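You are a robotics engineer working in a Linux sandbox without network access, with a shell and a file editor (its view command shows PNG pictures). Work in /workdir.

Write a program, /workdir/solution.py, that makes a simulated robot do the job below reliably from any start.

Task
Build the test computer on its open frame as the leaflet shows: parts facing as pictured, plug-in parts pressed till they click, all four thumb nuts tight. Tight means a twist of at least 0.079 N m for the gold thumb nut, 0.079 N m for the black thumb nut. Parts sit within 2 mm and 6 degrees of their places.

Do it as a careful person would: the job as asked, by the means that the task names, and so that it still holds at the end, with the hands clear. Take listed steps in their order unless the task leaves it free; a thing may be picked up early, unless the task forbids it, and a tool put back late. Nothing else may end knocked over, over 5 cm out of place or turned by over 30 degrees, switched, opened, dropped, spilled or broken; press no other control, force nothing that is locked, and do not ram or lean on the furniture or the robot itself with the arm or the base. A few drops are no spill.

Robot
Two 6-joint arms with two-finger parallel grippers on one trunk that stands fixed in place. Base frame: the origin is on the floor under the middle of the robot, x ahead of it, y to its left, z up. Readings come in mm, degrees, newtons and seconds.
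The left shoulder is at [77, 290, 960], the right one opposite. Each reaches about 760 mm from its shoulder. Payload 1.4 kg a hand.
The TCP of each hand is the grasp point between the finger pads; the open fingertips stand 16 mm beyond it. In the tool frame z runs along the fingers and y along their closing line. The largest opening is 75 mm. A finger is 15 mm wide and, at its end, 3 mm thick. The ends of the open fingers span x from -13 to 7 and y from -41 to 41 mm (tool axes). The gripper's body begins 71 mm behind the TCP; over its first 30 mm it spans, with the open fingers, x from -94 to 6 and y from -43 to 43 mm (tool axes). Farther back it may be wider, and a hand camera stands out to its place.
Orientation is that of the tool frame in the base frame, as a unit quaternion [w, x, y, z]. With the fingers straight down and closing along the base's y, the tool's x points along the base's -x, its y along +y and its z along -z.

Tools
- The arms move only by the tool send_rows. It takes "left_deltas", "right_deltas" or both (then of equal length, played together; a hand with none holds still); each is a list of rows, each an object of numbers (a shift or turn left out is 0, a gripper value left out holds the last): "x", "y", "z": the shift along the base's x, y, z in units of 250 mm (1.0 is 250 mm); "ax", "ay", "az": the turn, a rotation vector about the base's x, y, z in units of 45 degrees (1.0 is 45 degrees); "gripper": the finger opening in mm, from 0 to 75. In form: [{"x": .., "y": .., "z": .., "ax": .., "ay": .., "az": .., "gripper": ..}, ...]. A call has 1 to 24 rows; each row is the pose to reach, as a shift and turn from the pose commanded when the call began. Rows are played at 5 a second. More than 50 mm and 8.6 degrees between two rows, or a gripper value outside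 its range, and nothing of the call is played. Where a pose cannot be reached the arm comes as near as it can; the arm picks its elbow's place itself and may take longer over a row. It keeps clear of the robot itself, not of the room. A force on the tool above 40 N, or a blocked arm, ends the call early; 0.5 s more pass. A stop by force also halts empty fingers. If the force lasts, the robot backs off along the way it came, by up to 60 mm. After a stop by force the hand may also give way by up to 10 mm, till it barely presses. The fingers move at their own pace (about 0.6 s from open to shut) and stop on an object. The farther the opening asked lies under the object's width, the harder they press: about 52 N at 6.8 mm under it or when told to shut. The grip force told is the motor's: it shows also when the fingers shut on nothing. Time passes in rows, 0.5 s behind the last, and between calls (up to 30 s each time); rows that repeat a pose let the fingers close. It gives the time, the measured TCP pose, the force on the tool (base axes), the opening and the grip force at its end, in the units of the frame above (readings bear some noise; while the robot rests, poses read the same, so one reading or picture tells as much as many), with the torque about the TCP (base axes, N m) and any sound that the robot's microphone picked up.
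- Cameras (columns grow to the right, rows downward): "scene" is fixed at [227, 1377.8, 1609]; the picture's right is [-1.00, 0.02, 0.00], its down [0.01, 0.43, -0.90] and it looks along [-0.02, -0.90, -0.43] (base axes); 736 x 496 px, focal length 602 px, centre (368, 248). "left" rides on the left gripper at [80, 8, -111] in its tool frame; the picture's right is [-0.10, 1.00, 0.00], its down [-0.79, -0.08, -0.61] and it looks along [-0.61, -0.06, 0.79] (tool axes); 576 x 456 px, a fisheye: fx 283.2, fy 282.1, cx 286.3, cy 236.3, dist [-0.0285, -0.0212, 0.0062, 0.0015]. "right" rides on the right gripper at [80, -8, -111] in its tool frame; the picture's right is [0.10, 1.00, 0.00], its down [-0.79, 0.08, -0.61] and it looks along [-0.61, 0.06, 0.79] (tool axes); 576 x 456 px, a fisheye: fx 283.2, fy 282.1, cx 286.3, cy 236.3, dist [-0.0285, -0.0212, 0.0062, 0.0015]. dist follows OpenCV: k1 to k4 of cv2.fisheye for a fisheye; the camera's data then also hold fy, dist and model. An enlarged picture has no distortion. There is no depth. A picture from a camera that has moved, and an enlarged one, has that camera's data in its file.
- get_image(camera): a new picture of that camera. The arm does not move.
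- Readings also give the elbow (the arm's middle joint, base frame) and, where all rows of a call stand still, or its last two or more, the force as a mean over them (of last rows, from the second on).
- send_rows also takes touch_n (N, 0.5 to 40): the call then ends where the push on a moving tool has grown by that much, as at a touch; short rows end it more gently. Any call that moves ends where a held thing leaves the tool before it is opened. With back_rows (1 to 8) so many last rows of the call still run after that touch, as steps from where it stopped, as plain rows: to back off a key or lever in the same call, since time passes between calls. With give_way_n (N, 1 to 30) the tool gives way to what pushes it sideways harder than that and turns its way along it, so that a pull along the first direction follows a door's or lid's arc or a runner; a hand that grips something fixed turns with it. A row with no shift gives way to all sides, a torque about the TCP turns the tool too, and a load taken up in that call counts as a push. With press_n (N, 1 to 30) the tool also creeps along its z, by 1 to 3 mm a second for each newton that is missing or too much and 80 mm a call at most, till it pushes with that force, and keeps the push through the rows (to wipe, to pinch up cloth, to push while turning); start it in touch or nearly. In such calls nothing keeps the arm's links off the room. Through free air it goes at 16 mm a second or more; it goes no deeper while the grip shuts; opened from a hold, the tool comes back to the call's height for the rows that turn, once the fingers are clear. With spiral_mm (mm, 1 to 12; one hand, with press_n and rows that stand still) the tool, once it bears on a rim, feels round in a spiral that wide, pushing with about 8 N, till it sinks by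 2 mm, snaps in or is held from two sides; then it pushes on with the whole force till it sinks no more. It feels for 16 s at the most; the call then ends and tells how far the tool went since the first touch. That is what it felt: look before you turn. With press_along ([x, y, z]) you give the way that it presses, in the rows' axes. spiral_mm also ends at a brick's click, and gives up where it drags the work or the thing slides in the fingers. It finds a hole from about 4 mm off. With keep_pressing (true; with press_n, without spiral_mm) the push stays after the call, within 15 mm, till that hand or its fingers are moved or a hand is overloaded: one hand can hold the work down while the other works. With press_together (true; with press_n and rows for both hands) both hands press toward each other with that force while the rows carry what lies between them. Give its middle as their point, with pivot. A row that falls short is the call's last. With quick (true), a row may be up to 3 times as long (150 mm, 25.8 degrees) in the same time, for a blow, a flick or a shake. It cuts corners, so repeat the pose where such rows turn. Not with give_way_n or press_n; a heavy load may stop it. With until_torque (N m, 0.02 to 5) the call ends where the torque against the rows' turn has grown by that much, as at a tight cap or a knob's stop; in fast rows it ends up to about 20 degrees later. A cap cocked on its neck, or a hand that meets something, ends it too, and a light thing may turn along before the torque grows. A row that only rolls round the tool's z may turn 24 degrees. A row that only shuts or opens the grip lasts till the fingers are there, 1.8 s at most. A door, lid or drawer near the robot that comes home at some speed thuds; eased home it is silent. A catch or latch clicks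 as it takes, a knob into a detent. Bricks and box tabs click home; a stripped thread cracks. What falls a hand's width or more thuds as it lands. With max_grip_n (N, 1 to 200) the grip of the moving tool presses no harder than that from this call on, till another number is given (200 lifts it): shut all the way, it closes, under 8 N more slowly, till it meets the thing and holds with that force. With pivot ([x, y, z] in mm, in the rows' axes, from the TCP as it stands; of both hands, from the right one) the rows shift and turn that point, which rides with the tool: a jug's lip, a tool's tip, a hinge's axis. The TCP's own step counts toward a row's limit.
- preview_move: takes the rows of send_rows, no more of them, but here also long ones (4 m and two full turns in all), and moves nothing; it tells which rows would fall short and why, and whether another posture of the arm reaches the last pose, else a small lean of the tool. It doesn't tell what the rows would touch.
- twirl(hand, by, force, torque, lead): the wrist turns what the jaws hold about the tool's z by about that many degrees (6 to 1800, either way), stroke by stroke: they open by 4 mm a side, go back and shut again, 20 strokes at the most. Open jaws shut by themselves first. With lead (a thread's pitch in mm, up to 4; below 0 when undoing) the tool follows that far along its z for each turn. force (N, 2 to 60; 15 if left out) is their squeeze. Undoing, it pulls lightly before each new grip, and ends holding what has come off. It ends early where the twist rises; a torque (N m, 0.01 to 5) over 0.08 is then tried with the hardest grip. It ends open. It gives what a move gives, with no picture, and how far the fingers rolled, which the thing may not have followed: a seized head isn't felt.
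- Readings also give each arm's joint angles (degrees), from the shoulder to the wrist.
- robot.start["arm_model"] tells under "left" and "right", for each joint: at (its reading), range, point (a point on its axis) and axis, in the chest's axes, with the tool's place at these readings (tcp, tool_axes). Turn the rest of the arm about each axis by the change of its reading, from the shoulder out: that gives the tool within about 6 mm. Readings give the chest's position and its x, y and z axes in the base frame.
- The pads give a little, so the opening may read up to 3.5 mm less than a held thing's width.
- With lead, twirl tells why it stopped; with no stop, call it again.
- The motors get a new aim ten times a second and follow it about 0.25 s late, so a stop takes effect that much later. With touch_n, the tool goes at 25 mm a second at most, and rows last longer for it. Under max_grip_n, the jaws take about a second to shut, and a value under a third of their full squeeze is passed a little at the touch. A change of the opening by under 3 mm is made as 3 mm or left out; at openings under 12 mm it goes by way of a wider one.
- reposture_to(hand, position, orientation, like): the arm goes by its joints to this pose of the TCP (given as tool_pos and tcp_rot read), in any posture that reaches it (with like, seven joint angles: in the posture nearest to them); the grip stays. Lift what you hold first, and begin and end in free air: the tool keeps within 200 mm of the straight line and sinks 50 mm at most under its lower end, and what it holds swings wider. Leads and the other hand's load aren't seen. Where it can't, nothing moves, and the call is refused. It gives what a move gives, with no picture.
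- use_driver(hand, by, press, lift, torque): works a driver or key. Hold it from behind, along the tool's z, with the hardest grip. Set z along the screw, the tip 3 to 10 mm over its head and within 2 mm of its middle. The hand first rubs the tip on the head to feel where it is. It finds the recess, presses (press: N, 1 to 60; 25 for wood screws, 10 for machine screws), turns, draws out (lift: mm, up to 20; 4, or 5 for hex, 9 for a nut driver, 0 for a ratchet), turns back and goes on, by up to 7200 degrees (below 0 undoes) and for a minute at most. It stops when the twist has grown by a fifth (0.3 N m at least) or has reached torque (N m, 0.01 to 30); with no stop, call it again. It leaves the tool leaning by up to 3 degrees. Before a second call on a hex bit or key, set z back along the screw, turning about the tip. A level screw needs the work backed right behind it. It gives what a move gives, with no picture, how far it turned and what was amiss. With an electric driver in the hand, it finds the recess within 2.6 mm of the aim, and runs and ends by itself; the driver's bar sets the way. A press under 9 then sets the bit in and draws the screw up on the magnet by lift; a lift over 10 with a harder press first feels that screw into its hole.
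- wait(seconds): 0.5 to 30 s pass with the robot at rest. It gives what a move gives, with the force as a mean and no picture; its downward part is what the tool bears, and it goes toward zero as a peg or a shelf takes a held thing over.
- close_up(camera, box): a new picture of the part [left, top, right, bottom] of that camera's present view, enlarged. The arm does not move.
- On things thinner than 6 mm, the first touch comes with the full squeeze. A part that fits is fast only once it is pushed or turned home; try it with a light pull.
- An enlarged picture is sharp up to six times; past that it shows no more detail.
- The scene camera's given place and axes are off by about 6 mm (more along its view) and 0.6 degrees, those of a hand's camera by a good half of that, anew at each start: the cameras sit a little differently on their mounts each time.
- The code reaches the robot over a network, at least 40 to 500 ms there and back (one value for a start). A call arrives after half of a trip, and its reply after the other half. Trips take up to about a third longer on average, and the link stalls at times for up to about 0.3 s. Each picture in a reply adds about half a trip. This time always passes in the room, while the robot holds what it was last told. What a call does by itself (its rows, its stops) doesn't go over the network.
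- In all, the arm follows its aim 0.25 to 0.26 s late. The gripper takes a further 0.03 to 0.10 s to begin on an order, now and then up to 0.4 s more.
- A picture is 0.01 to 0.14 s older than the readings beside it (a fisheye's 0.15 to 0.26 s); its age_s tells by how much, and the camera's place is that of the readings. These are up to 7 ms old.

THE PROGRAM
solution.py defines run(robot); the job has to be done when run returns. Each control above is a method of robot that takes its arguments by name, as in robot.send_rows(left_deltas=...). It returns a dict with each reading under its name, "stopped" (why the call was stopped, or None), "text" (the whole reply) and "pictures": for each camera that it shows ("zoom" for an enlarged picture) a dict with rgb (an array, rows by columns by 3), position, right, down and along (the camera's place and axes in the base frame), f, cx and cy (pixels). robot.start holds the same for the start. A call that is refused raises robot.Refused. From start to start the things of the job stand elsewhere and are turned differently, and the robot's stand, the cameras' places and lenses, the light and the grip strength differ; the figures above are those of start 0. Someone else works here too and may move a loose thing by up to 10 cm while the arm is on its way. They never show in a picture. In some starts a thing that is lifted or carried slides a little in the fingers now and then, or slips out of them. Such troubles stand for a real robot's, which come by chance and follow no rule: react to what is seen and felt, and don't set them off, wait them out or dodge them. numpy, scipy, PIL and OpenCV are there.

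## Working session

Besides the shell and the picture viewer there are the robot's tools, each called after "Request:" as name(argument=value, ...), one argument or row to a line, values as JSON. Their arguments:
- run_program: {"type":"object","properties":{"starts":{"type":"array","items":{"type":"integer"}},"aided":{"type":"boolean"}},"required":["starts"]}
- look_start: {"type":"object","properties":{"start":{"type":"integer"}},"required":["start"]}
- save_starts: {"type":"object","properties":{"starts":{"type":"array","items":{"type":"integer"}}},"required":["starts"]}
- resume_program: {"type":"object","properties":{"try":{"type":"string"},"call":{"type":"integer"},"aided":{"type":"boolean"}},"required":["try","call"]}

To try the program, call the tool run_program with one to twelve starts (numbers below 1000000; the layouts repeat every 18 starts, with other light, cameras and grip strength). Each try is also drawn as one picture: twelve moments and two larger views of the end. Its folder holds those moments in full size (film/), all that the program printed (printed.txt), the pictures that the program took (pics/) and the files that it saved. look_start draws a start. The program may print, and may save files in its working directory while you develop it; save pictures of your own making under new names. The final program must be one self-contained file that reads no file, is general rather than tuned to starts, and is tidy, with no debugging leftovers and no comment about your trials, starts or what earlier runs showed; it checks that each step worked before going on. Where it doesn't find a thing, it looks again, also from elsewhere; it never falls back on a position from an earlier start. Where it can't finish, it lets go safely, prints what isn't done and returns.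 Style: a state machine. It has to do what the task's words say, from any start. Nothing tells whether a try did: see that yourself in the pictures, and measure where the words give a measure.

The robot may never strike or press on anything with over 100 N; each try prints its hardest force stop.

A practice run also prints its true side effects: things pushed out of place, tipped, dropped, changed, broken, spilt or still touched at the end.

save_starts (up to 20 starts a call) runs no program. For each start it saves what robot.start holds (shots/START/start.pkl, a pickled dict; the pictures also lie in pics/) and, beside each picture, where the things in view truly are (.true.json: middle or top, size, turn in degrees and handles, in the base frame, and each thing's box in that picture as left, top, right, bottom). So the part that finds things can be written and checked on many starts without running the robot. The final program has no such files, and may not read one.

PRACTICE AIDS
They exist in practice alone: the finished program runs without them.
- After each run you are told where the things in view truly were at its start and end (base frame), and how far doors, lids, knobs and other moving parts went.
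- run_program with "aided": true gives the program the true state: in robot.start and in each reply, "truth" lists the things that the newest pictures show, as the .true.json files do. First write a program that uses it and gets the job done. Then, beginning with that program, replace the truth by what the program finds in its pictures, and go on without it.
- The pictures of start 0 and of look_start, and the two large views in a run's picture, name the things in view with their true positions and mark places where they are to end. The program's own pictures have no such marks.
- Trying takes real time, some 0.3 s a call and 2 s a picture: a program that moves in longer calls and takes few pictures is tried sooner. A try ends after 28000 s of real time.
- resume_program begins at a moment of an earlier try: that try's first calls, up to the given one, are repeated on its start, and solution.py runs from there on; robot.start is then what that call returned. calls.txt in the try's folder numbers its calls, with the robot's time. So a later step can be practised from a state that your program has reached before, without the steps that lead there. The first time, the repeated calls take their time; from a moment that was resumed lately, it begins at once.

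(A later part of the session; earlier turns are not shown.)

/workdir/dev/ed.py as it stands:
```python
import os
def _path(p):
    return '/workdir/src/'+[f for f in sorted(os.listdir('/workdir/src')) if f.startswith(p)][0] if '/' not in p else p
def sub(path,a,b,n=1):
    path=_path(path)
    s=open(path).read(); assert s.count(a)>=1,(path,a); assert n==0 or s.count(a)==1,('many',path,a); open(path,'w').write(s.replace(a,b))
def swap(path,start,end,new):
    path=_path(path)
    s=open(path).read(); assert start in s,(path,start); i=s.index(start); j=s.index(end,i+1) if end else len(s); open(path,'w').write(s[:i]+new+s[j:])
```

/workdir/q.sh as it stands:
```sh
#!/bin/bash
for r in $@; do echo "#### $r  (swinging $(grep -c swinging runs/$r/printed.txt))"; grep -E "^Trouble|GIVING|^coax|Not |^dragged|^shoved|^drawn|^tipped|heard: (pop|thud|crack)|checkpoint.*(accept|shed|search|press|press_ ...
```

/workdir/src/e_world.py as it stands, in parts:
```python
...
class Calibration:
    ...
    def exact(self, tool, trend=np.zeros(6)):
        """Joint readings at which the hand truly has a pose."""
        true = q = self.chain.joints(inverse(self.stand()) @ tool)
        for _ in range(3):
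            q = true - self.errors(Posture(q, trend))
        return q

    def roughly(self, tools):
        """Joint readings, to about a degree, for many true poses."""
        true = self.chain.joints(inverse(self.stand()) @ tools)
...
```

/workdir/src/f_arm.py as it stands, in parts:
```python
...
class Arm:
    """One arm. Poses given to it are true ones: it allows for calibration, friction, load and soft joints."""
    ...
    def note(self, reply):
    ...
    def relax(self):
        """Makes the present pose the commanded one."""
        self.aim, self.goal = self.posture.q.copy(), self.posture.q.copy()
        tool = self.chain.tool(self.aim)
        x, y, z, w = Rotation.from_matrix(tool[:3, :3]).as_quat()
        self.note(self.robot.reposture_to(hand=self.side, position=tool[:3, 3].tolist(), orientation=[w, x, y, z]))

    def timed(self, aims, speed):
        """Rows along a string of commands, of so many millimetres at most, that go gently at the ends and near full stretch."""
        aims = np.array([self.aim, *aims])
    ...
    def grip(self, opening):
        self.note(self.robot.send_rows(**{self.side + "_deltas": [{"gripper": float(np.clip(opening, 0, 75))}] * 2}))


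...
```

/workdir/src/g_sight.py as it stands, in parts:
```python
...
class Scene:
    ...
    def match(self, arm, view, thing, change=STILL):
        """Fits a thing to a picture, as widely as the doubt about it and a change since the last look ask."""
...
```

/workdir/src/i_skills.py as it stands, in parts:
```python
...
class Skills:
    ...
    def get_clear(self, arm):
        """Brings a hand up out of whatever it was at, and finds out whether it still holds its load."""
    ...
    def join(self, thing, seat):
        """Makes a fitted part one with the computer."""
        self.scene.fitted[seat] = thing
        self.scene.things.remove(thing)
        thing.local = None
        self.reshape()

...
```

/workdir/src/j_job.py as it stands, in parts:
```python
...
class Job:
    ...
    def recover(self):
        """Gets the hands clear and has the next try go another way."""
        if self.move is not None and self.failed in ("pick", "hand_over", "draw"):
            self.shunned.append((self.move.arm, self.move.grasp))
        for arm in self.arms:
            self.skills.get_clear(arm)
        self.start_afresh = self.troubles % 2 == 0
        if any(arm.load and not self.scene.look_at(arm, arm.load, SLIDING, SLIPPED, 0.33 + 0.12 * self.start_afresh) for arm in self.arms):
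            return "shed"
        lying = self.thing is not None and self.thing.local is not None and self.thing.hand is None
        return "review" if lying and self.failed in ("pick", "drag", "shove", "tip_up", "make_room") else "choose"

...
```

```bash
cd /workdir; python3 - <<'E'
import glob,re
for d in sorted(glob.glob('runs/0[56]*')):
    try: calls={int(l.split()[0]):l.split()[-1] if 'reposture' not in l else 'reposture' for l in open(d+'/calls.txt') if l[0].isdigit()}
    except Exception as e: continue
    last=''
    for l in open(d+'/printed.txt'):
        if l.startswith('== checkpoint'): last=' '.join(l.split()[3:6])
        m=re.match(r'   #(\d+) (\w+) (\[.*?\]) (.*)',l)
        if m and (not m.group(4).startswith('None') or 'out of reach' in l):
            n=int(m.group(1))
            if calls.get(n+1)!='reposture': print(d,n,last,m.group(4)[:110])
E
sed -n 420,800p src/i_skills.py
```

```text
runs/065_start44 151 draw button t=249 stopped in row 1 (right hand): the force on the tool passed its limit at 40 N (the readings are from after the
    def ease(self, arm):
        arm.push(arm.tool, -2.0 * UP, apply(arm.load.local, arm.load.shape.middle), 3)

    def withdraw(self, arm, height=40.0):
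        arm.slide(raised(arm.tool, height), 8.0)

    # ---- fitting

    def place(self, seat):
        return self.scene.computer.pose @ seat.local

    def miss(self, thing, seat):
        """The largest sideways error at the lower corners of a part, and their least and greatest height."""
        feet = thing.shape.feet.mean(0, keepdims=True) if thing.kind.repeats > 4 else thing.shape.feet
        errors = apply(inverse(self.place(seat)) @ thing.pose, feet) - feet
        return errors[np.hypot(errors[:, 0], errors[:, 1]).argmax(), :2], np.array([errors[:, 2].min(), errors[:, 2].max()])

    def sight_in(self, arm, thing, seat):
        """Measures a part and the computer in one picture, and again from the side if the other hand is watching."""
        scene, found, seen = self.scene, False, False
        for k, eye in enumerate([arm, self.other(arm)][:1 + self.other(arm).watching] + [arm]):
            if eye is arm and k and found and seen:
                break
            points = apply(thing.pose, thing.shape.corners)
            points = np.vstack([points[points[:, 2] < points[:, 2].min() + 70], self.place(seat)[:3, 3]])
            wide = eye is arm and (thing.shape.radius > 100 or k and not found)
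            view = scene.picture(eye) if wide else scene.zoom(eye, points, 22.0 + 12.0 * (eye is arm and k > 0))
            found |= scene.measure(eye, view, scene.computer, STANDING, NUDGED)
            changes = (STANDING, TOPPLED) if thing.hand is None else (SLIDING if eye is arm else UNSURE, SLIPPED)
            seen |= scene.measure(eye, view, thing, *changes)
        if not found:
            scene.computer.forget()
            raise Trouble("the computer is not where it was")
        return seen

    def call_witness(self, thing):
        """Has the idle hand come and watch a held part from the side."""
        arm = self.other(thing.hand)
        foot = apply(thing.pose, (*thing.shape.middle[:2], thing.shape.low[2] + 10.0))
        path = None if arm.watching else self.planner.vantage(arm, thing, foot, thing.hand.tool[:3, 1])
        trace("witness", path and path[-1])
        if path is not None:
            if arm.opening < 70:
                arm.grip(75)
            arm.follow(path)
            arm.watching = True

    def watch(self, arm, thing, seat):
        self.check_hold(arm)
        if not self.sight_in(arm, thing, seat):
            raise Trouble(f"the {thing.name} is not seen in the fingers")

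    def hover(self, arm, thing, seat):
        """Brings a held part just over its socket."""
        for attempt in range(4):
            arm.approach(raised(self.place(seat), seat.rim + 2.8) @ inverse(thing.local), 10.0 * UP)
            if attempt == 0:
                self.watch(arm, thing, seat)
            across, heights = self.miss(thing, seat)
            trace("hover", across, heights.min(), heights.max(), arm.goal - arm.posture.q)
            if heights.min() > seat.rim + 14.0:
                raise Trouble(f"the {thing.name} is caught on its way down")
            if norm(across) < 1.0 + 0.2 * attempt:
                return

    def lower(self, arm, thing, seat, height):
        """Aims a held part at a height over its place."""
        arm.slide(raised(self.place(seat), height) @ inverse(thing.local), 2.5)
        trace("lower", *self.miss(thing, seat), arm.force, arm.heard)

    def bear_down(self, arm, thing, seat, force):
        """Presses a held part straight down where it stands."""
        arm.push(arm.tool, -force * UP, apply(thing.local, (0, 0, thing.shape.low[2])))
        trace("bear", force, *self.miss(thing, seat), arm.force, arm.heard)

    def inside(self, thing, seat):
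        across, heights = self.miss(thing, seat)
        if seat.rim < 3.0:
            return norm(across) < 1.2 and heights.max() < seat.rim - 0.3
        return norm(across) < 2.2 and heights.max() < seat.rim - min(2.0, 0.35 * seat.rim)

    def carry_to(self, arm, thing, seat):
        """Brings a held part over its socket and looks at both. One that has landed on a neighbour is moved off it."""
        def over():
            return self.place(seat) @ pose((-seat.lee, 0, seat.rim + 16.0)) @ inverse(thing.local)

        self.make_way(arm)
        self.go(arm, over())
        self.check_hold(arm)
        if thing.width < 18 and thing.shape.radius > 25:
            self.call_witness(thing)
        self.watch(arm, thing, seat)
        if self.miss(thing, seat)[1].min() > seat.rim + 32.0:
            self.withdraw(arm, 10.0)
            arm.slide(raised(over(), (arm.tool - over())[2, 3]), 4.0)
            arm.slide(over(), 6.0)
            self.watch(arm, thing, seat)

    def feel_in(self, arm, thing, seat, radius):
        """Lowers a held part into its socket, feeling round for it if it lands on the rim."""
        self.hover(arm, thing, seat)
        self.lower(arm, thing, seat, seat.rim - 3.0)
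        if not self.inside(thing, seat):
            self.bear_down(arm, thing, seat, 4.0)
        if not self.inside(thing, seat):
            foot = apply(thing.local, (0, 0, thing.shape.low[2]))
            arm.stir(raised(self.place(seat), seat.rim - 1.0) @ inverse(thing.local), radius, 4.0, foot)
            trace("stir", *self.miss(thing, seat), arm.force, arm.heard)

    def look_in_touch(self, arm, thing, seat):
        self.call_witness(thing)
        arm.calibration.wander(20.0)
        self.watch(arm, thing, seat)
        arm.calibration.wander(20.0)
        trace("in touch", *self.miss(thing, seat))

    def insert(self, arm, thing, seat, radius):
        """One try at setting a held part into its socket and pressing it home. Gives whether it is in."""
        self.feel_in(arm, thing, seat, radius)
        if not self.inside(thing, seat) and not arm.clicked:
            self.look_in_touch(arm, thing, seat)
        across, heights = self.miss(thing, seat)
        if self.inside(thing, seat):
            self.lower(arm, thing, seat, seat.early - 1.5)
        elif not (seat.plugged and norm(across) < 1.3 and heights.max() < seat.rim - 0.5):
            return arm.clicked
        self.press_home(arm, thing, seat)
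        if heights.max() > seat.rim - 2.5 and seat.plugged and not (arm.clicked or seat.early):
            self.look_in_touch(arm, thing, seat)
            return self.inside(thing, seat)
        return True

    def press_home(self, arm, thing, seat):
        """Presses a held part ever harder, until it clicks or the arm has no more to give."""
        seat.hardest = arm.strength(arm.posture.q, thing.local[:3, 3])
        with contextlib.suppress(Trouble):
            for force in np.unique(np.minimum(seat.forces, seat.hardest)):
                if not arm.clicked:
                    self.bear_down(arm, thing, seat, force)
            self.ease(arm)

    def fit(self, move, seat):
        """Sets a held part into its place, presses it till it clicks if it is to, and lets go of it."""
        arm, thing = move.arm, move.arm.load
        self.carry_to(arm, thing, seat)
        arm.clicked = False
        if not any(self.insert(arm, thing, seat, radius) for radius in (1.5, 2.0, 2.0, 2.5, 3.0)):
            raise Trouble(f"the {thing.name} does not go into its place")
        self.leave(move, seat)

    def refit(self, move, thing, seat):
        """Takes a new hold of a part that stands high in its socket, and presses it again."""
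        if self.take(move, thing):
            move.arm.clicked = False
            self.lower(move.arm, thing, seat, -1.5)
            self.press_home(move.arm, thing, seat)
            self.leave(move, seat)

    def leave(self, move, seat):
        arm, thing = move.arm, move.arm.load
        self.let_go(arm, move.opening)
        self.retire(arm, thing, seat, self.headroom(thing, inverse(thing.pose) @ arm.tool))

    def retire(self, arm, thing, seat, height):
        """Draws a hand back from a part, which is fast if it has clicked and not popped out again."""
        seat.fast = seat.plugged and arm.clicked
        self.expect(thing, seat)
        self.withdraw(arm, height)
        seat.fast &= arm.clicked

    def expect(self, thing, seat):
        """Takes a part that has been let go of to stand in its socket, where one with a narrow foot may lean."""
        height, feet = 0.3 * seat.rim * (seat.plugged and not seat.fast), thing.shape.feet
        leaning = np.clip(140.0 / np.ptp(feet, axis=0)[1::-1], 1.0, 1.0 if seat.fast else 4.0)
        about_foot = lever(shifted(self.place(seat), self.place(seat)[:3, :3] @ feet.mean(0)), apply(self.place(seat), thing.shape.middle))
        doubt = about_foot @ variances((0.4, 0.4, 1.0 + 0.5 * height, *leaning, 0.7)) @ about_foot.T
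        thing.put_on(self.scene.computer, raised(seat.local, height), doubt)

    def press(self, thing, seat):
        """Sets a part that stands in its socket upright under the fingertips, and presses it until it clicks."""
        arm, touch, opening, point = self.planner.prod(thing, self.place(seat), seat.presses)

        def leaning():
            return shifted(self.place(seat) @ touch, apply(thing.pose - self.place(seat), point))

        self.make_way(arm)
        self.go(arm, raised(leaning(), 25.0))
        self.sight_in(arm, thing, seat)
        across, heights = self.miss(thing, seat)
        if not seat.holds(norm(across), *heights):
            return arm
        arm.grip(opening)
        upright, tips, way = self.place(seat) @ touch, apply(inverse(touch), point), -unit(self.place(seat)[:3, :3] @ point)
        self.settle(arm, lambda: raised(leaning(), 3.0), 8.0 * UP)
        arm.clicked = False
        arm.slide(raised(leaning(), -1.0), 2.5)
        with contextlib.suppress(Trouble):
            arm.push(arm.tool, -5.0 * UP, tips)
            arm.haul(arm.line(arm.tool, raised(upright, (arm.tool - upright)[2, 3])), 5.0 * way, tips)
        with contextlib.suppress(Trouble):
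            self.force_home(arm, thing, seat, upright, tips, way)
        arm.push(arm.tool, np.zeros(3), tips, 3)
        self.retire(arm, thing, seat, 25.0)
        return arm

    def force_home(self, arm, thing, seat, upright, tips, way):
        """Pushes ever harder with the fingertips until there is a click. If the part leans away, the next try allows for that."""
        axes, narrow = self.place(seat)[:3, :3], np.ptp(thing.shape.feet, axis=0)[:2].argmin()
        across, along = axes[:, narrow], axes[:, 1 - narrow]
        way = way + seat.slant * across

        def drift():
            return (arm.tool - upright)[:3, 3] @ across

        def righted():
            roll = turn_of(arm.tool[:3, :3] @ upright[:3, :3].T) @ along
            return shifted(turned_about(arm.tool, arm.tool[:3, 3], turn(-roll * along)), -drift() * across)

        with contextlib.suppress(Trouble):
            for force in np.unique(np.minimum((14, 21, 27, 31, 35), arm.strength(arm.posture.q, tips, way))):
                arm.push(righted(), force * way, tips)
                trace("press", force, drift(), (arm.tool - upright)[:3, 3], turn_of(arm.tool @ inverse(upright)), arm.force, arm.heard)
                if arm.clicked or abs(drift()) > 5.0 + 0.12 * force + seat.presses:
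                    seat.slant -= 0.05 * np.sign(drift())
                    return
        if not arm.clicked:
            arm.thrust(righted(), min(44.0 + 6.0 * seat.presses, 58.0) * (way + (0, 0, 0.06, -0.06)[seat.presses % 4] * along), tips)

    def settle(self, arm, target, back):
        """Comes to a pose again and again until the hand is close to it."""
        for attempt in range(4):
            arm.approach(target(), back)
            if norm((arm.tool - target())[:2, 3]) < 1.2 + 0.3 * attempt:
                return

    # ---- thumb nuts

    def orbit(self, arm, tool, middle, relief, elbow):
        """How far a hand can go round a vertical axis from a pose: clockwise (below zero) and the other way."""
        angles = np.arange(-240, 241, 10)
        tools = np.array([turned_about(tool, middle, rz(angle)) for angle in angles])
        q = arm.calibration.roughly(tools)
        free = (leeway(q) > 3) & np.isfinite(self.planner.reach_costs(arm, tools, relief)) & (q[:, 2] > elbow)
        free &= (relief.room(tools, np.full(len(tools), 15.0)) >= 0) & (np.abs(q[:, 5] - q[24, 5]) < np.abs(angles) + 60)
        return angles[(angles <= 0) & ~free].max(initial=-250) + 10, angles[(angles >= 0) & ~free].min(initial=250) - 10

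    def start_nut(self, arm, thing, seat):
        """Gets a held nut onto its stud and turns it until it holds against a light pull."""
        for radius in (1.5, 2.0, 2.0, 2.5, 3.0):
            self.feel_in(arm, thing, seat, radius)
            start, middle = arm.tool, thing.pose[:3, 3]
            angle = np.clip(self.orbit(arm, raised(start, 6.0), middle, self.scene.relief(), 25)[0], -120, -40)
            arm.spin(start, angle, 7.0, -4.0 * UP, middle)
            low = self.miss(thing, seat)[1].max()
            arm.push(arm.tool, 6.5 * UP, np.zeros(3))
            high = self.miss(thing, seat)[1].max()
            trace("start nut", angle, low, high, arm.force, arm.opening)
            self.check_hold(arm)
            if high < low + 4.5:
                return
            self.withdraw(arm, 12.0)
            arm.spin(arm.tool, -angle, 12.0)
        raise Trouble(f"the {thing.name} does not catch its thread")

    def strokes(self, arm, thing, seat):
        """The worth of the handiest stroke round a nut's place, the hand's pose at its end and its angle."""
        middle, relief, options = self.place(seat)[:3, 3], self.scene.relief(thing), []
        way = middle - arm.chain.base
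        for pitch, swing in itertools.product((0, 10, 20, 30, 40), (0, 45, -45)):
            axes = hand_axes(math.degrees(math.atan2(way[1], way[0])) + swing, pitch)
            tool = pose(middle + UP * (seat.early + 3.0 + 0.4 * (pitch > 0)) - axes @ (0.1 * pitch, 0.0, TIP - 3.0), axes)
            first, last = self.orbit(arm, tool, middle, relief, 38)
            options.append((last - first - 1.5 * pitch - 200 * (last - first < 40), turned_about(tool, middle, rz(first)), last - first))
        return max(options, key=lambda option: option[0])

    def fasten(self, move, seat):
        """Starts a held nut on its stud and lets go of it."""
        arm, thing = move.arm, move.arm.load
        self.carry_to(arm, thing, seat)
        seat.snug, seat.turned = False, 0.0
        self.start_nut(arm, thing, seat)
        self.ease(arm)
        self.let_go(arm, 21.0)
        self.withdraw(arm, 18.0)

    def tighten(self, thing, seat):
        """Turns a started nut stroke by stroke until the wrist feels it tight, and once more in a short stroke."""
        def worth(option):
            return option[1] + 90 * (gap(option[0].tool, thing.pose)[0] < 60)

        thing.put_on(self.scene.computer, raised(seat.local, 3.0), variances((0.3, 0.3, 2.0, 0.5, 0.5, 1.0)))
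        arm, _, end, angle = max(((arm, *self.strokes(arm, thing, seat)) for arm in self.arms), key=worth)
        trace("strokes", arm.side, end[2, 2], angle)
        if angle < 30:
            raise Trouble(f"no hand can go round the {thing.name}")
        end = self.stand_round(arm, thing, seat, end)
        middle = self.place(seat)[:3, 3]
        for _ in range(math.ceil(3400 / angle)):
            stroke, snug = min(angle, 70) if seat.snug else angle, seat.snug
            arm.spin(end, stroke, 22.0, middle=middle, opening=21.0)
            seat.turned, held = seat.turned + stroke, False
            with contextlib.suppress(Trouble):
                arm.spin(turned_about(end, middle, rz(stroke)), -stroke, 18.0, middle=middle, opening=0.0)
                held = arm.holds(thing.width)
            lag, torque = arm.chain.mirror * (arm.posture.q[5] - arm.aim[5]), -arm.moment @ arm.tool[:3, 2]
            trace("stroke", held, seat.turned, lag, torque, arm.opening, (arm.tool - end)[:3, 3], arm.heard)
            seat.snug = lag > 1.15 or lag > 0.8 and torque > 0.1 if held else seat.turned > 1700
            if snug and seat.snug:
                seat.fast = True
                arm.grip(21.0)
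                self.expect(thing, seat)
                self.withdraw(arm, 25.0)
                return arm
            if not held:
                arm.grip(21.0)
                raise Trouble(f"the fingers have slipped off the {thing.name}")
        raise Trouble(f"the {thing.name} does not get tight")

    def stand_round(self, arm, thing, seat, tool):
        """Brings the open fingers round a nut on its stud."""
        local = inverse(self.place(seat)) @ tool
        if gap(arm.tool, thing.pose)[0] < 60 and not seat.turned:
            arm.follow([arm.calibration.exact(raised(tool, 18.0))])
        else:
            self.make_way(arm)
            self.go(arm, raised(tool, 30.0))
            if not self.sight_in(arm, thing, seat):
                seat.snug = False
                thing.forget()
                raise Trouble(f"the {thing.name} has left its stud")
        tool = self.place(seat) @ local
        if abs(arm.opening - 21.0) > 3:
            arm.grip(21.0)
        arm.approach(raised(tool, 9.0), 9.0 * UP)
        arm.slide(tool, 3.0)
        return tool

    def inspect(self, arm, thing, seat):
        """Looks at a part that has been let go of. Gives its sideways error and its least and greatest height over its place."""
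        arm.grip(75)
        if not self.sight_in(arm, thing, seat):
            return np.inf, np.inf, np.inf
        across, heights = self.miss(thing, seat)
        trace("inspect", across, heights.min(), heights.max())
        return norm(across), *heights

    def join(self, thing, seat):
        """Makes a fitted part one with the computer."""
        self.scene.fitted[seat] = thing
        self.scene.things.remove(thing)
        thing.local = None
        self.reshape()

    def reshape(self):
        scene = self.scene
        parts = [(thing.shape, seat.local) for seat, thing in scene.fitted.items()]
        scene.computer.shape = joined([(scene.kinds["frame"].shape, pose()), *parts])
        scene.computer.kind = Kind(scene.computer.shape, GREEN, 0.0, rests=[pose()])

    def press_again(self, seat):
        """Presses a part that has been fitted once more."""
        thing, seat.fast = self.scene.fitted.pop(seat), False
        self.scene.things.append(thing)
        self.reshape()
        self.expect(thing, seat)
        try:
            self.press(thing, seat)
        finally:
            self.join(thing, seat)
```

```bash
cd /workdir; mkdir -p old/ctx28; cp src/*.py old/ctx28/; python3 - <<'E'
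exec(open('/workdir/dev/ed.py').read())
sub('f_arm','''        self.aim, self.goal = self.posture.q.copy(), self.posture.q.copy()
        tool = self.chain.tool(self.aim)
''','''        self.aim, self.goal = self.posture.q.copy(), self.posture.q.copy()
        self.restate()

    def restate(self):
        """Names the commanded pose outright, since rows only ever add to it."""
        tool = self.chain.tool(self.aim)
''')
sub('f_arm','''        self.note(self.robot.send_rows(**{self.side + "_deltas": [{"gripper": float(np.clip(opening, 0, 75))}] * 2}))
''','''        for _ in range(3):
            self.note(self.robot.send_rows(**{self.side + "_deltas": [{"gripper": float(np.clip(opening, 0, 75))}] * 2}))
            if not self.reply["stopped"]:
                return
            self.relax()
''')
sub('j_job','''            self.skills.get_clear(arm)
        self.start_afresh''','''            self.skills.get_clear(arm)
            with contextlib.suppress(self.robot.Refused):
                arm.restate()
        self.start_afresh''')
E
./q.sh 065_start39 | cut -c1-220 | uniq | tail -30; grep -n "fan" runs/065_start39/printed.txt | grep -v guess | cut -c1-200 | head -70
```

```text
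  Trouble in 'drag': the right arm was stopped: stopped in row 12 (right hand): the force on the tool passed its limit at 40 N (the readings are from after the stop)
  coax fan drag right -40.06 54.0 [21.42 -5.3   0.  ] [ 424.2  -301.23  754.66]
  dragged [21.42 -5.3   0.  ] [25.19 -5.21  0.16] [-1.3  1.6  3.6]
  coax fan tip_up right 7.18 0.0 None [ 424.2  -251.78  744.  ]
  tipped [ 1.75 -5.13 -0.22] [-1.9  0.3  5.3]
     #774 send_rows ['heard: thud'] stopped in row 21 (right hand): the held thing left the tool []
     #775 reposture_to ['heard: thud'] None []
  Trouble in 'hand_over': the right arm was stopped: stopped in row 21 (right hand): the held thing left the tool
(45 searches) 
  Trouble in 'search': no fan is to be seen
(1 searches) 
  Trouble in 'search': no fan is to be seen
(1 searches) 
  Trouble in 'search': no fan is to be seen
(1 searches) 
  Trouble in 'search': no fan is to be seen
(1 searches) 
  Trouble in 'search': no fan is to be seen
(1 searches) 
  Trouble in 'search': no fan is to be seen
  !!!! GIVING UP fan
(3 searches) 
  coax button drag left -47.8 0.0 [-126.66    2.35    0.  ] [601.34 295.46 747.96]
  dragged [-126.66    2.35    0.  ] [-123.65    3.92   -0.4 ] [ 2.1 -0.3  4.1]
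  coax button drag left -41.42 0.0 [-31.32  -1.91   0.  ] [571.51 295.44 747.92]
  dragged [-31.32  -1.91   0.  ] [-34.22  -3.61  -1.13] [2.4 0.5 3.7]
  Trouble in 'pick': the button is not between the fingers
1019 accept button t=2409; (3 searches) 1059 accept drive t=2518; (3 searches) 1159 press card t=2778; 1180 accept card t=2824; 
  END calls 1181 t 2829.7 real 4336 cpu 354

50:018 meas fan           BAD q0.10 s0.06 c0.16 n479 su0.3 tw[-0.1 -0.1  0.   0.1 -0.4 -0.1] @[528.9 -72.1 784. ]
54:019 iden fan           ok  q0.79 s0.83 c0.76 n219 su2.3 tw[-9.   3.   1.5  0.2 -5.1 -0. ] @[ 374.4 -169.6  754. ]
637:choose fan
638:== checkpoint 714 coax fan t=1679 real=2806
639:coax fan drag right -59.07 54.0 [   0.52 -114.94    0.  ] [ 375.   -285.    753.56]
640:== checkpoint 714 drag fan t=1679 real=2810
641:217 meas fan           ok  q0.76 s0.69 c0.84 n507 su1.2 tw[-1.1  0.7  1.9 -0.1 -0.1  0.2] @[ 373.4 -169.4  755.4]
643:218 meas fan           ok  q0.78 s0.73 c0.84 n482 su1.6 tw[-0.5 -1.3  2.3 -0.5 -0.  -1.6] @[ 374.5 -286.3  755.9]
644:choose fan
645:== checkpoint 726 coax fan t=1710 real=2835
646:coax fan drag right -45.83 54.0 [ 35.62 -13.6    0.  ] [ 410.   -300.    754.57]
647:== checkpoint 726 drag fan t=1710 real=2837
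648:219 meas fan           ok  q0.70 s0.63 c0.78 n513 su0.9 tw[ 1.2 -0.5  0.2 -0.  -0.4  0.1] @[ 375.6 -286.9  754.8]
651:== checkpoint 734 recover fan t=1729 real=2851
652:== checkpoint 736 review fan t=1733 real=2853
653:220 meas fan           BAD q0.19 s0.10 c0.34 n537 su1.8 tw[-1.5 -2.5  0.8 -0.3  0.1 -0.9] @[ 373.5 -289.2  755.4]
657:221 iden fan           ok  q0.79 s0.78 c0.80 n423 su3.3 tw[  2.8  -1.8 -11.3  -8.   11.2  -0.1] @[ 402.1 -295.8  753.5]
659:choose fan
660:== checkpoint 741 coax fan t=1737 real=2866
661:coax fan drag right -40.06 54.0 [21.42 -5.3   0.  ] [ 424.2  -301.23  754.66]
662:== checkpoint 741 drag fan t=1737 real=2870
663:222 meas fan           ok  q0.68 s0.64 c0.71 n606 su1.0 tw[ 0.9 -0.8 -0.6  0.2 -0.2 -0.2] @[ 403.7 -296.7  754.1]
665:223 meas fan           ok  q0.72 s0.67 c0.76 n535 su0.3 tw[ 1.2 -1.6 -0.1  0.3 -0.  -1.1] @[ 425.4 -302.8  754.5]
666:choose fan
667:== checkpoint 751 coax fan t=1765 real=2892
668:coax fan tip_up right 7.18 0.0 None [ 424.2  -251.78  744.  ]
669:== checkpoint 751 tip_up fan t=1765 real=2892
670:224 meas fan           ok  q0.73 s0.76 c0.70 n634 su2.2 tw[-1.7  3.4 -0.6  0.5  0.   0.1] @[ 423.7 -299.4  753.9]
674:225 meas fan           ok  q0.75 s0.73 c0.78 n474 su0.8 tw[ 2.1 -0.3 -1.6  0.3 -0.4  0.1] @[ 426.3 -243.6  782.4]
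675:choose fan pick right 18.29 38.4 [ 0.01  0.01 -1.  ] [ 426.07 -243.54  782.81]
676:== checkpoint 763 pick fan t=1792 real=2924
677:226 meas fan           ok  q0.77 s0.78 c0.76 n514 su1.4 tw[-0.9 -0.8  0.4 -0.2  0.8  0.1] @[ 425.2 -244.3  783.2]
678:227 meas fan           ok  q0.73 s0.76 c0.70 n496 su1.1 tw[ 0.2 -0.5  0.6 -0.2 -0.  -0. ] @[ 425.6 -244.7  783.8]
683:choose fan hand_over left 16.73 41.0 [ 0.07 -0.51 -0.86] [387.72  32.25 944.01]
684:== checkpoint 773 hand_over fan t=1818 real=2953
688:== checkpoint 775 recover fan t=1831 real=2966
689:== checkpoint 776 search fan t=1832 real=2967
691:== checkpoint 780 search fan t=1841 real=2979
695:228 iden fan           BAD q0.41 s0.33 c0.50 n316 su0.8 tw[-2.2 -1.5 -0.1 -2.7 -2.7  1.3] @[422.2 165.1 839.6]
698:229 iden fan           BAD q0.42 s0.30 c0.59 n330 su2.0 tw[ 0.  -7.4  0.3  1.9 -3.8  5.3] @[341.4 102.4 796.9]
699:== checkpoint 784 search fan t=1848 real=2992
700:== checkpoint 786 search fan t=1857 real=3000
702:== checkpoint 790 search fan t=1865 real=3008
703:== checkpoint 793 search fan t=1872 real=3015
704:== checkpoint 796 search fan t=1880 real=3022
706:== checkpoint 799 search fan t=1887 real=3031
707:== checkpoint 802 search fan t=1895 real=3039
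708:== checkpoint 805 search fan t=1903 real=3047
710:== checkpoint 808 search fan t=1912 real=3058
711:== checkpoint 811 search fan t=1920 real=3067
712:== checkpoint 814 search fan t=1926 real=3074
714:== checkpoint 818 search fan t=1934 real=3084
719:230 iden fan           BAD q0.43 s0.30 c0.60 n341 su1.4 tw[ 0.3 -5.5  0.8 -1.9 -1.3  2. ] @[341.8 101.6 796.2]
720:== checkpoint 822 search fan t=1940 real=3100
721:== checkpoint 824 search fan t=1950 real=3108
722:== checkpoint 827 search fan t=1957 real=3116
723:== checkpoint 830 search fan t=1964 real=3124
724:== checkpoint 833 search fan t=1970 real=3131
725:== checkpoint 836 search fan t=1977 real=3140
726:== checkpoint 839 search fan t=1984 real=3148
727:== checkpoint 842 search fan t=1992 real=3158
729:== checkpoint 845 search fan t=2000 real=3170
731:== checkpoint 848 search fan t=2008 real=3182
732:== checkpoint 851 search fan t=2016 real=3191
734:== checkpoint 855 search fan t=2024 real=3202
737:231 iden fan           BAD q0.49 s0.47 c0.51 n141 su0.5 tw[-0.1 -0.9  0.1  1.5 -2.4  2.5] @[420.7 158.1 844.9]
740:232 iden fan           BAD q0.43 s0.31 c0.60 n346 su1.4 tw[ 0.9 -4.8  2.1 -1.8 -1.6  3.4] @[342.3 101.4 797.6]
741:== checkpoint 858 search fan t=2031 real=3224
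742:== checkpoint 860 search fan t=2042 real=3233
744:== checkpoint 863 search fan t=2048 real=3240
```

```bash
cd /workdir; cat src/h_slide.py
```

```text
# ------------------------------------------------- things that no grasp fits

class Chart:
    """The cheapest ways along which a thing can slide from where it lies."""

    STEP = 5

    def __init__(self, thing, relief, arms):
        hull = ConvexHull((apply(thing.pose, thing.shape.corners) - thing.middle)[:, :2])
        inner, outer = -hull.equations[:, 2].max(), np.linalg.norm(hull.points, axis=1).max()
        floor = max(relief.heights(thing.middle[:2] + 0.8 * hull.points[hull.vertices]).min() - BENCH_TOP, 0.0)
        tall, low, edge = (relief.spaces(*limits)[::self.STEP, ::self.STEP]
                           for limits in ((-np.inf, floor + 6.0), (-np.inf, floor + 2.0), (-1.0, np.inf)))
        self.points = np.moveaxis(np.indices(tall.shape), 0, -1) * self.STEP + Relief.CORNER
        reach = np.min([np.linalg.norm(self.points - arm.chain.base[:2], axis=-1) for arm in arms], axis=0)
        danger = sum(weight * np.maximum(need - space, 0) for weight, need, space in (
            (0.6, outer + 6, tall), (6.0, inner + 2, tall), (0.2, outer + 4, low), (3.0, inner + 2, low),
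            (0.5, 45, edge), (8.0, 18, edge), (0.03, reach, 520)))
        index, links = np.arange(tall.size).reshape(tall.shape), []
        for step in itertools.product(range(-2, 3), repeat=2):
            if math.gcd(*step) == 1:
                here, there = index[2:-2, 2:-2].ravel(), np.roll(index, step, (0, 1))[2:-2, 2:-2].ravel()
                worse = np.maximum(danger.flat[there] - danger.flat[here], 0)
                links.append((self.STEP * norm(step) * (1 + 0.05 * danger.flat[there]) + 4.0 * worse, here, there))
        weights, *ends = map(np.concatenate, zip(*links))
        graph = coo_matrix((weights, ends), (tall.size,) * 2)
        self.costs, self.before = dijkstra(graph, indices=self.cell(thing.middle), return_predecessors=True)
        self.start, self.homeward = thing.middle[:2], min(((arm.chain.base - thing.middle)[:2] for arm in arms), key=norm)

    def cell(self, point):
        cells = np.rint((point[..., :2] - Relief.CORNER) / self.STEP).astype(int)
        return np.ravel_multi_index(tuple(np.moveaxis(cells, -1, 0)), self.points.shape[:2], mode="clip")

    def legs(self, goal):
        """Ends of straight first legs of the way to a point."""
        cells = [self.cell(goal)]
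        while self.before[cells[-1]] >= 0:
            cells.append(self.before[cells[-1]])
        way = np.vstack([self.points.reshape(-1, 2)[cells[:0:-1]], goal[:2]])
        straight = [k for k in range(1, len(way)) if norm(way[k] - way[0]) < 130
                    and np.abs((way[:k] - way[0]) @ unit(way[k] - way[0])[::-1].dot(np.diag((1, -1)))).max() < 5.0]
        return [way[k] for k in sorted({math.ceil(share * max(straight, default=0)) for share in (1.0, 0.6, 0.3)})]

    def inward(self):
        """Ends of short free legs toward the nearer arm, for a thing at the edge of its reach."""
        ends = [(length, self.start + length * unit(self.homeward)) for length in (12.0, 24.0)]
        return [end for length, end in ends if norm(self.homeward) > 660 and self.costs[self.cell(end)] < 1.5 * length + 10]


def tipping_path(flip):
    """Tool poses and forces that roll the flat fan up over a tray's edge, which is the y axis, with x into the tray."""
    contact, tools, forces = np.array([-80.0, 0.0, 11.0]), [], []
    for angle in range(0, 91, 10):
        axes = hand_axes(180, np.interp(angle, (0, 90), (-20, 0))) @ rz(flip)
        tools.append(pose(ry(angle) @ contact - axes @ rz(-flip) @ (2.8 if flip else 6.6, 0, TIP), axes))
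        forces.append(-6.0 * unit(ry(angle) @ contact))
    return np.array(tools), np.array(forces)


def pointed(yaw, pitch, roll):
    """The pose of a shut hand whose lowest point is the origin."""
    axes = hand_axes(yaw, pitch) @ rz(roll)
    tips = SHUT_TIPS @ axes.T
    return pose(-tips[tips[:, 2] < tips[:, 2].min() + 0.3].mean(0), axes)


@functools.lru_cache(maxsize=None)
def pointings():
    """Such poses for all ways to hold the hand, each with its roll."""
    ways = itertools.product(range(-90, 91, 15), (0, 15, 30, 45, 55, 64), (0, 60, -60, 90, -90, 115, -115))
    return [(pointed(*way), way[2]) for way in ways]


class Coaxer:
    """Plans to slide a thing with the fingertips until it can be grasped, or, for the flat fan, tipped up."""

    def __init__(self, planner):
        self.planner, self.scene, self.arms = planner, planner.scene, planner.arms

    def plan(self, thing):
        if not self.scene.is_loose(thing):
            return None
        relief, here = self.scene.relief(thing), self.scene.grounded(thing)
        lying = settled(thing.kind, here, apply(here, thing.shape.corners)[:, 2].min())
        if np.ptp(apply(lying, thing.shape.corners)[:, 2]) > 35:
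            return self.shove(thing, relief)
        chart = Chart(thing, relief, self.arms)
        if (lying @ grasps_of(thing.kind).frames)[:, 2, 2].min() < -0.12:
            goal = self.handy_place(thing, here, lying, relief, chart)
            return None if goal is None else self.stroke(thing, relief, chart, goal, 0.0)
        tipping = self.tipping(thing, relief, chart)
        if tipping is None:
            return None
        askew = wrap(heading(tipping.place) - math.degrees(math.atan2(thing.pose[1, 1], thing.pose[0, 1])), 90)
        depth, along, _ = apply(inverse(tipping.place), thing.middle)
        if -68 < depth < -36 and abs(along) < 9 and abs(askew) < 16:
            return tipping
        goal = apply(tipping.place, (-9 - 40 * np.abs(rz(askew)[0]).sum(), 0, 0))
        return self.stroke(thing, relief, chart, goal, askew)

    def handy_place(self, thing, here, lying, relief, chart):
        """The point nearest along the chart where the thing is easy to grasp, unless it is so where it lies."""
        points, grasps = chart.points[::3, ::3].reshape(-1, 2), grasps_of(thing.kind)
        points = points[np.argsort(chart.costs[chart.cell(points)])][6:1500]
        for part in np.array_split(points, 30) if self.unease(thing, here[None], relief)[0] > 9.5 else ():
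            places = np.array([shifted(lying, np.r_[point - thing.middle[:2], 0]) for point in part])
            costs = (self.planner.taking_costs(grasps, places, relief, relief)[0] + grasps.costs).min((1, 2))
            if costs.min() < 9.0:
                return part[np.argmin(costs + chart.costs[chart.cell(part)] / 25)]

    def tipping(self, thing, relief, chart):
        """The move that tips the flat fan up at the best place along the trays' edges."""
        walls = []
        for tray, frame in trays():
            corners = apply(self.scene.bench.pose @ frame, tray.solids[0].corners[4:])
            for first, last in zip(corners, np.roll(corners, -1, 0)):
                along = unit(last - first)
                axes = np.c_[np.cross(UP, along), -along, UP]
                walls += [pose(first + along * length, axes) for length in np.arange(25, norm(last - first) - 25, 4)]
        walls = np.array(walls)
        lying, standing, near = (relief.heights(placed(walls, sheet(oblong(xs, (-half, half), 0), 2.0))).max(1) - BENCH_TOP
                                 for xs, half in (((-92, -3), 44), ((2, 17), 44), ((2, 25), 54)))
        middles = placed(walls, np.array([[-48.0, 0, 0]]))[:, 0]
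        aside = np.abs(np.einsum("ki,ki->k", thing.middle - middles, walls[:, :3, 1]))
        extra = chart.costs[chart.cell(middles)] / 40 + 3.0 * (near > 5) + np.minimum(aside, 12) / 8
        good = (lying < 1) & (standing < 5) & (relief.heights(middles) > BENCH_TOP - 1)
        walls, extra, moves = walls[good], extra[good], []
        for flip, opening in ((0, 40.0), (90, 0.0), (-90, 0.0)):
            tools = tipping_path(flip)[0][::3]
            path = Grasps([shifted(tools[0], (-25, 0, 0)), *tools], [opening] * 5, np.zeros(5))
            costs = self.planner.standing_costs(path, walls, relief)[0].max(2) + extra[:, None] + abs(flip) / 30
            if np.isfinite(costs).any():
                k, side = np.unravel_index(costs.argmin(), costs.shape)
                moves.append(Move("tip_up", self.arms[side], flip, 0.0, walls[k], opening, costs.min()))
        return min(moves, key=lambda move: move.cost, default=None)

    def touches(self, thing, way, paired):
        """Ways to set the fingertips on a thing's top. Those of a flat hand find little hold there."""
        around = [26.0 * rz(angle)[:, 0] for angle in range(0, 360, 45) if not paired]
        for offset in [-5.0 * way] if thing.shape.radius < 20 else [0 * way, *around]:
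            above = thing.middle + offset + 150.0 * UP
            drop = cast([(thing.shape, thing.pose)], above, -UP[None])[0][0]
            for pointing, roll in pointings() if np.isfinite(drop) else ():
                if not paired or thing.name == "fan" and not roll:
                    cost = 0.02 * norm(offset) + 0.05 * abs(np.cross(offset, way)[2]) + 40.0 * (lean(pointing) < 145)
                    yield shifted(pointing, above - drop * UP), 54.0 * paired, cost - paired

    @staticmethod
    def brink(thing, own, way):
        """Where a thing's top ends, going from its middle in some direction. own: its relief."""
        line = thing.middle + np.outer(np.arange(thing.shape.radius), way)
        heights = own.heights(line)
        return np.c_[line[:, :2], heights][heights > heights.max() - 1.2][-1]

    def rakes(self, thing, own, way):
        """Ways to lay the shut fingers of a flat hand over a thing's far edge."""
        edge, bearing = self.brink(thing, own, -way), math.degrees(math.atan2(-way[1], -way[0]))
        ways = itertools.product(range(-24, 25, 4), (45, 55, 61, 64, 66), (0, 60, -60, 70, -70, 90, -90), (8.0, 6.0, 4.5))
        for aside, pitch, roll, over in ways if abs(bearing) < 100 else ():
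            tool = shifted(pointed(bearing + aside, pitch, roll), edge + over * rz(bearing + aside)[:, 0])
            points = GLOVE.at(tool[None], np.zeros(1))[0]
            yield raised(tool, (own.heights(points) - points[:, 2]).max() + 2.0), 0.0, 1.0 + 2.0 * (8.0 - over) + abs(aside) / 15

    def straddles(self, thing, own, way):
        """Ways for a flat hand to set the pad of its upper finger on a thing's near edge, with the lower one beside it."""
        for angle in range(0, 360, 20) if thing.shape.radius > 30 else ():
            edge = self.brink(thing, own, rz(angle)[:, 0])
            offset = (edge - thing.middle) * (1, 1, 0)
            for pointing, roll in pointings():
                axes, ahead = pointing[:3, :3], unit(pointing[:3, 2] * (1, 1, 0) + 1e-6 * way)
                if abs(roll) == 90 and lean(pointing) < 140 and ahead @ unit(offset) < -0.6:
                    tool = pose(edge + 6.0 * ahead - axes @ (0.3, 10.0 * np.sign(axes[2, 1]), TIP), axes)
                    yield tool, 20.0, 3.0 + 0.08 * abs(np.cross(offset, way)[2]) - 0.03 * offset @ way

    def sweeps(self, thing, own, way):
        """Ways to set the shut fingertips behind a thick thing, so as to push it along."""
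        edge = self.brink(thing, own, -way)
        for (pointing, _), space in itertools.product(pointings(), (8.0, 13.0)) if edge[2] > BENCH_TOP + 20 else ():
            yield shifted(pointing, edge - space * way - 11.0 * UP), 0.0, 5.0 + 0.3 * space

    def stroke(self, thing, relief, chart, goal, askew):
        """The best straight slide along the way to a goal, which with two fingertips also turns the thing."""
        whole, own, moves = self.scene.relief(), Relief([(thing.shape, thing.pose)]), []
        for end in chart.legs(goal) + chart.inward():
            shift = np.r_[end - thing.middle[:2], 0.0]
            way, angle = unit(shift), np.clip(askew, -15 - 0.5 * norm(shift), 15 + 0.5 * norm(shift))
            single = [*self.touches(thing, way, False), *self.rakes(thing, own, way), *self.straddles(thing, own, way)]
            for action, angle, holds in (("drag", angle, list(self.touches(thing, way, True))), ("drag", 0.0, single),
                                         ("shove", 0.0, list(self.sweeps(thing, own, way)))):
                if holds:
                    places = np.array([shifted(turned_about(thing.pose, thing.middle, rz(share * angle)), share * shift)
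                                       for share in (0.25, 0.5, 0.75, 1.0)])
                    cost, arm, frame, opening = self.best_hold(thing, Grasps(*zip(*holds)), places, whole, relief)
                    cost -= 12.0 * math.log(norm(shift) + 5) + 0.2 * abs(angle)
                    moves.append(Move(action, arm, frame, 0.0, places[-1], opening, cost, shift + 5.0 * way * (action == "shove")))
        return min((move for move in moves if np.isfinite(move.cost)), key=lambda move: move.cost, default=None)

    def best_hold(self, thing, holds, places, whole, relief):
        """Cost, arm, pose on the thing and opening of the best of some hand poses with which to slide it through some places."""
        holds.frames = inverse(thing.pose) @ holds.frames
        costs = self.planner.standing_costs(holds, raised(thing.pose, 3.5)[None], whole)[0][0] + holds.costs
        chosen = np.isfinite(costs).any(0)
        costs[:, chosen] += self.planner.standing_costs(holds.some(chosen), places, relief)[0].max(0)
        side, k = np.unravel_index(costs.argmin(), costs.shape)
        return costs.min(), self.arms[side], holds.frames[k], holds.widths[k]

    def walls(self, thing):
        """Points on a thing's steep sides that a fingertip can come down to, each with a way to push there."""
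        own, span = Relief([(thing.shape, thing.pose)], self.scene.bare), np.arange(-thing.shape.radius - 10, thing.shape.radius)
        for angle, aside in itertools.product(range(0, 360, 20), span[::9]):
            way = rz(angle)[:, 0]
            line = thing.middle + aside * np.cross(UP, way) + np.outer(span, way)
            heights = own.heights(line)
            steep = heights[3:] - heights[:-3] > 14
            for k in np.flatnonzero(steep[:-1] & ~steep[1:]):
                for height in {heights[k + 3] - 9.0, np.clip(BENCH_TOP + 22.0, heights[k] + 5.0, heights[k + 3] - 9.0)}:
                    start = np.r_[line[k, :2], height] - 9.0 * way
                    (far,), _, (normal,), _ = cast([(thing.shape, thing.pose)], start, way[None])
                    if far < 20 and normal @ way < -0.75:
                        yield start, start + far * way, way

    def unease(self, thing, places, relief):
        """How hard a thing is to grasp at some places, going by its best few grasps with and without its neighbours."""
        grasps, result = grasps_of(thing.kind), 0.0
        for share, ground in ((1.0, relief), (0.4, self.scene.bare)):
            costs = (self.planner.taking_costs(grasps, places, ground, ground)[0] + grasps.costs).reshape(len(places), -1)
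            result += share * np.minimum(np.sort(costs)[:, :3], 16.0).mean(1)
        return result

    def shove(self, thing, relief):
        """The sideways push after which a tall thing is likely to be easiest to grasp."""
        planner, step, pushes = self.planner, 13.0, []
        snags = relief.maps[1].take(relief.cells(apply(thing.pose, thing.kind.skin))) - apply(thing.pose, thing.kind.skin)[:, 2]
        for start, contact, way in self.walls(thing):
            places = towed(thing, contact, 6 * step * way)
            points = placed(places, thing.kind.skin)
            snag = (relief.maps[1].take(relief.cells(points)) - points[..., 2] - np.maximum(snags, 1.0)).max(1)
            free = (snag < 6.0) & (relief.heights(points).min(1) > BENCH_TOP - 1) & [gap(thing.pose, place)[1] < 55 for place in places]
            places = places[:np.argmin([*free, False])]
            if len(places) >= 2:
                costs = np.convolve(np.r_[22.4, self.unease(thing, places, relief), 22.4], (0.3, 0.5, 0.2), "valid")
                middles = placed(places, thing.shape.middle[None])[:, 0, :2]
                reach = np.min([np.linalg.norm(middles - arm.chain.base[:2], axis=1) for arm in self.arms], axis=0)
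                costs += 0.02 * np.abs(reach - 450) + 0.1 * np.maximum(reach - 640, 0)
                costs += np.maximum.accumulate(np.maximum(snag[:len(places)], 0)) + 0.03 * (contact[2] - BENCH_TOP)
                k = costs.argmin()
                pushes.append((costs[k], start, contact - start + (k + 1) * step * way, places[k]))
        whole, moves = self.scene.relief(), []
        hands = Grasps([frame for frame, _ in pointings()], np.zeros(len(pointings())), np.zeros(len(pointings())))
        for cost, start, shift, place in sorted(pushes, key=lambda push: push[0]):
            costs = np.maximum(*(planner.standing_costs(hands, pose(point)[None], ground)[0][0]
                                 for point, ground in ((start, whole), (start + shift, relief))))
            side, k = np.unravel_index(costs.argmin(), costs.shape)
            if np.isfinite(costs.min()):
                grasp = inverse(thing.pose) @ shifted(hands.frames[k], start)
                moves.append(Move("shove", self.arms[side], grasp, 0.0, place, 0.0, cost + 0.5 * costs.min(), shift))
            if len(moves) == 12:
                break
        return min(moves, key=lambda move: move.cost, default=None)
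```

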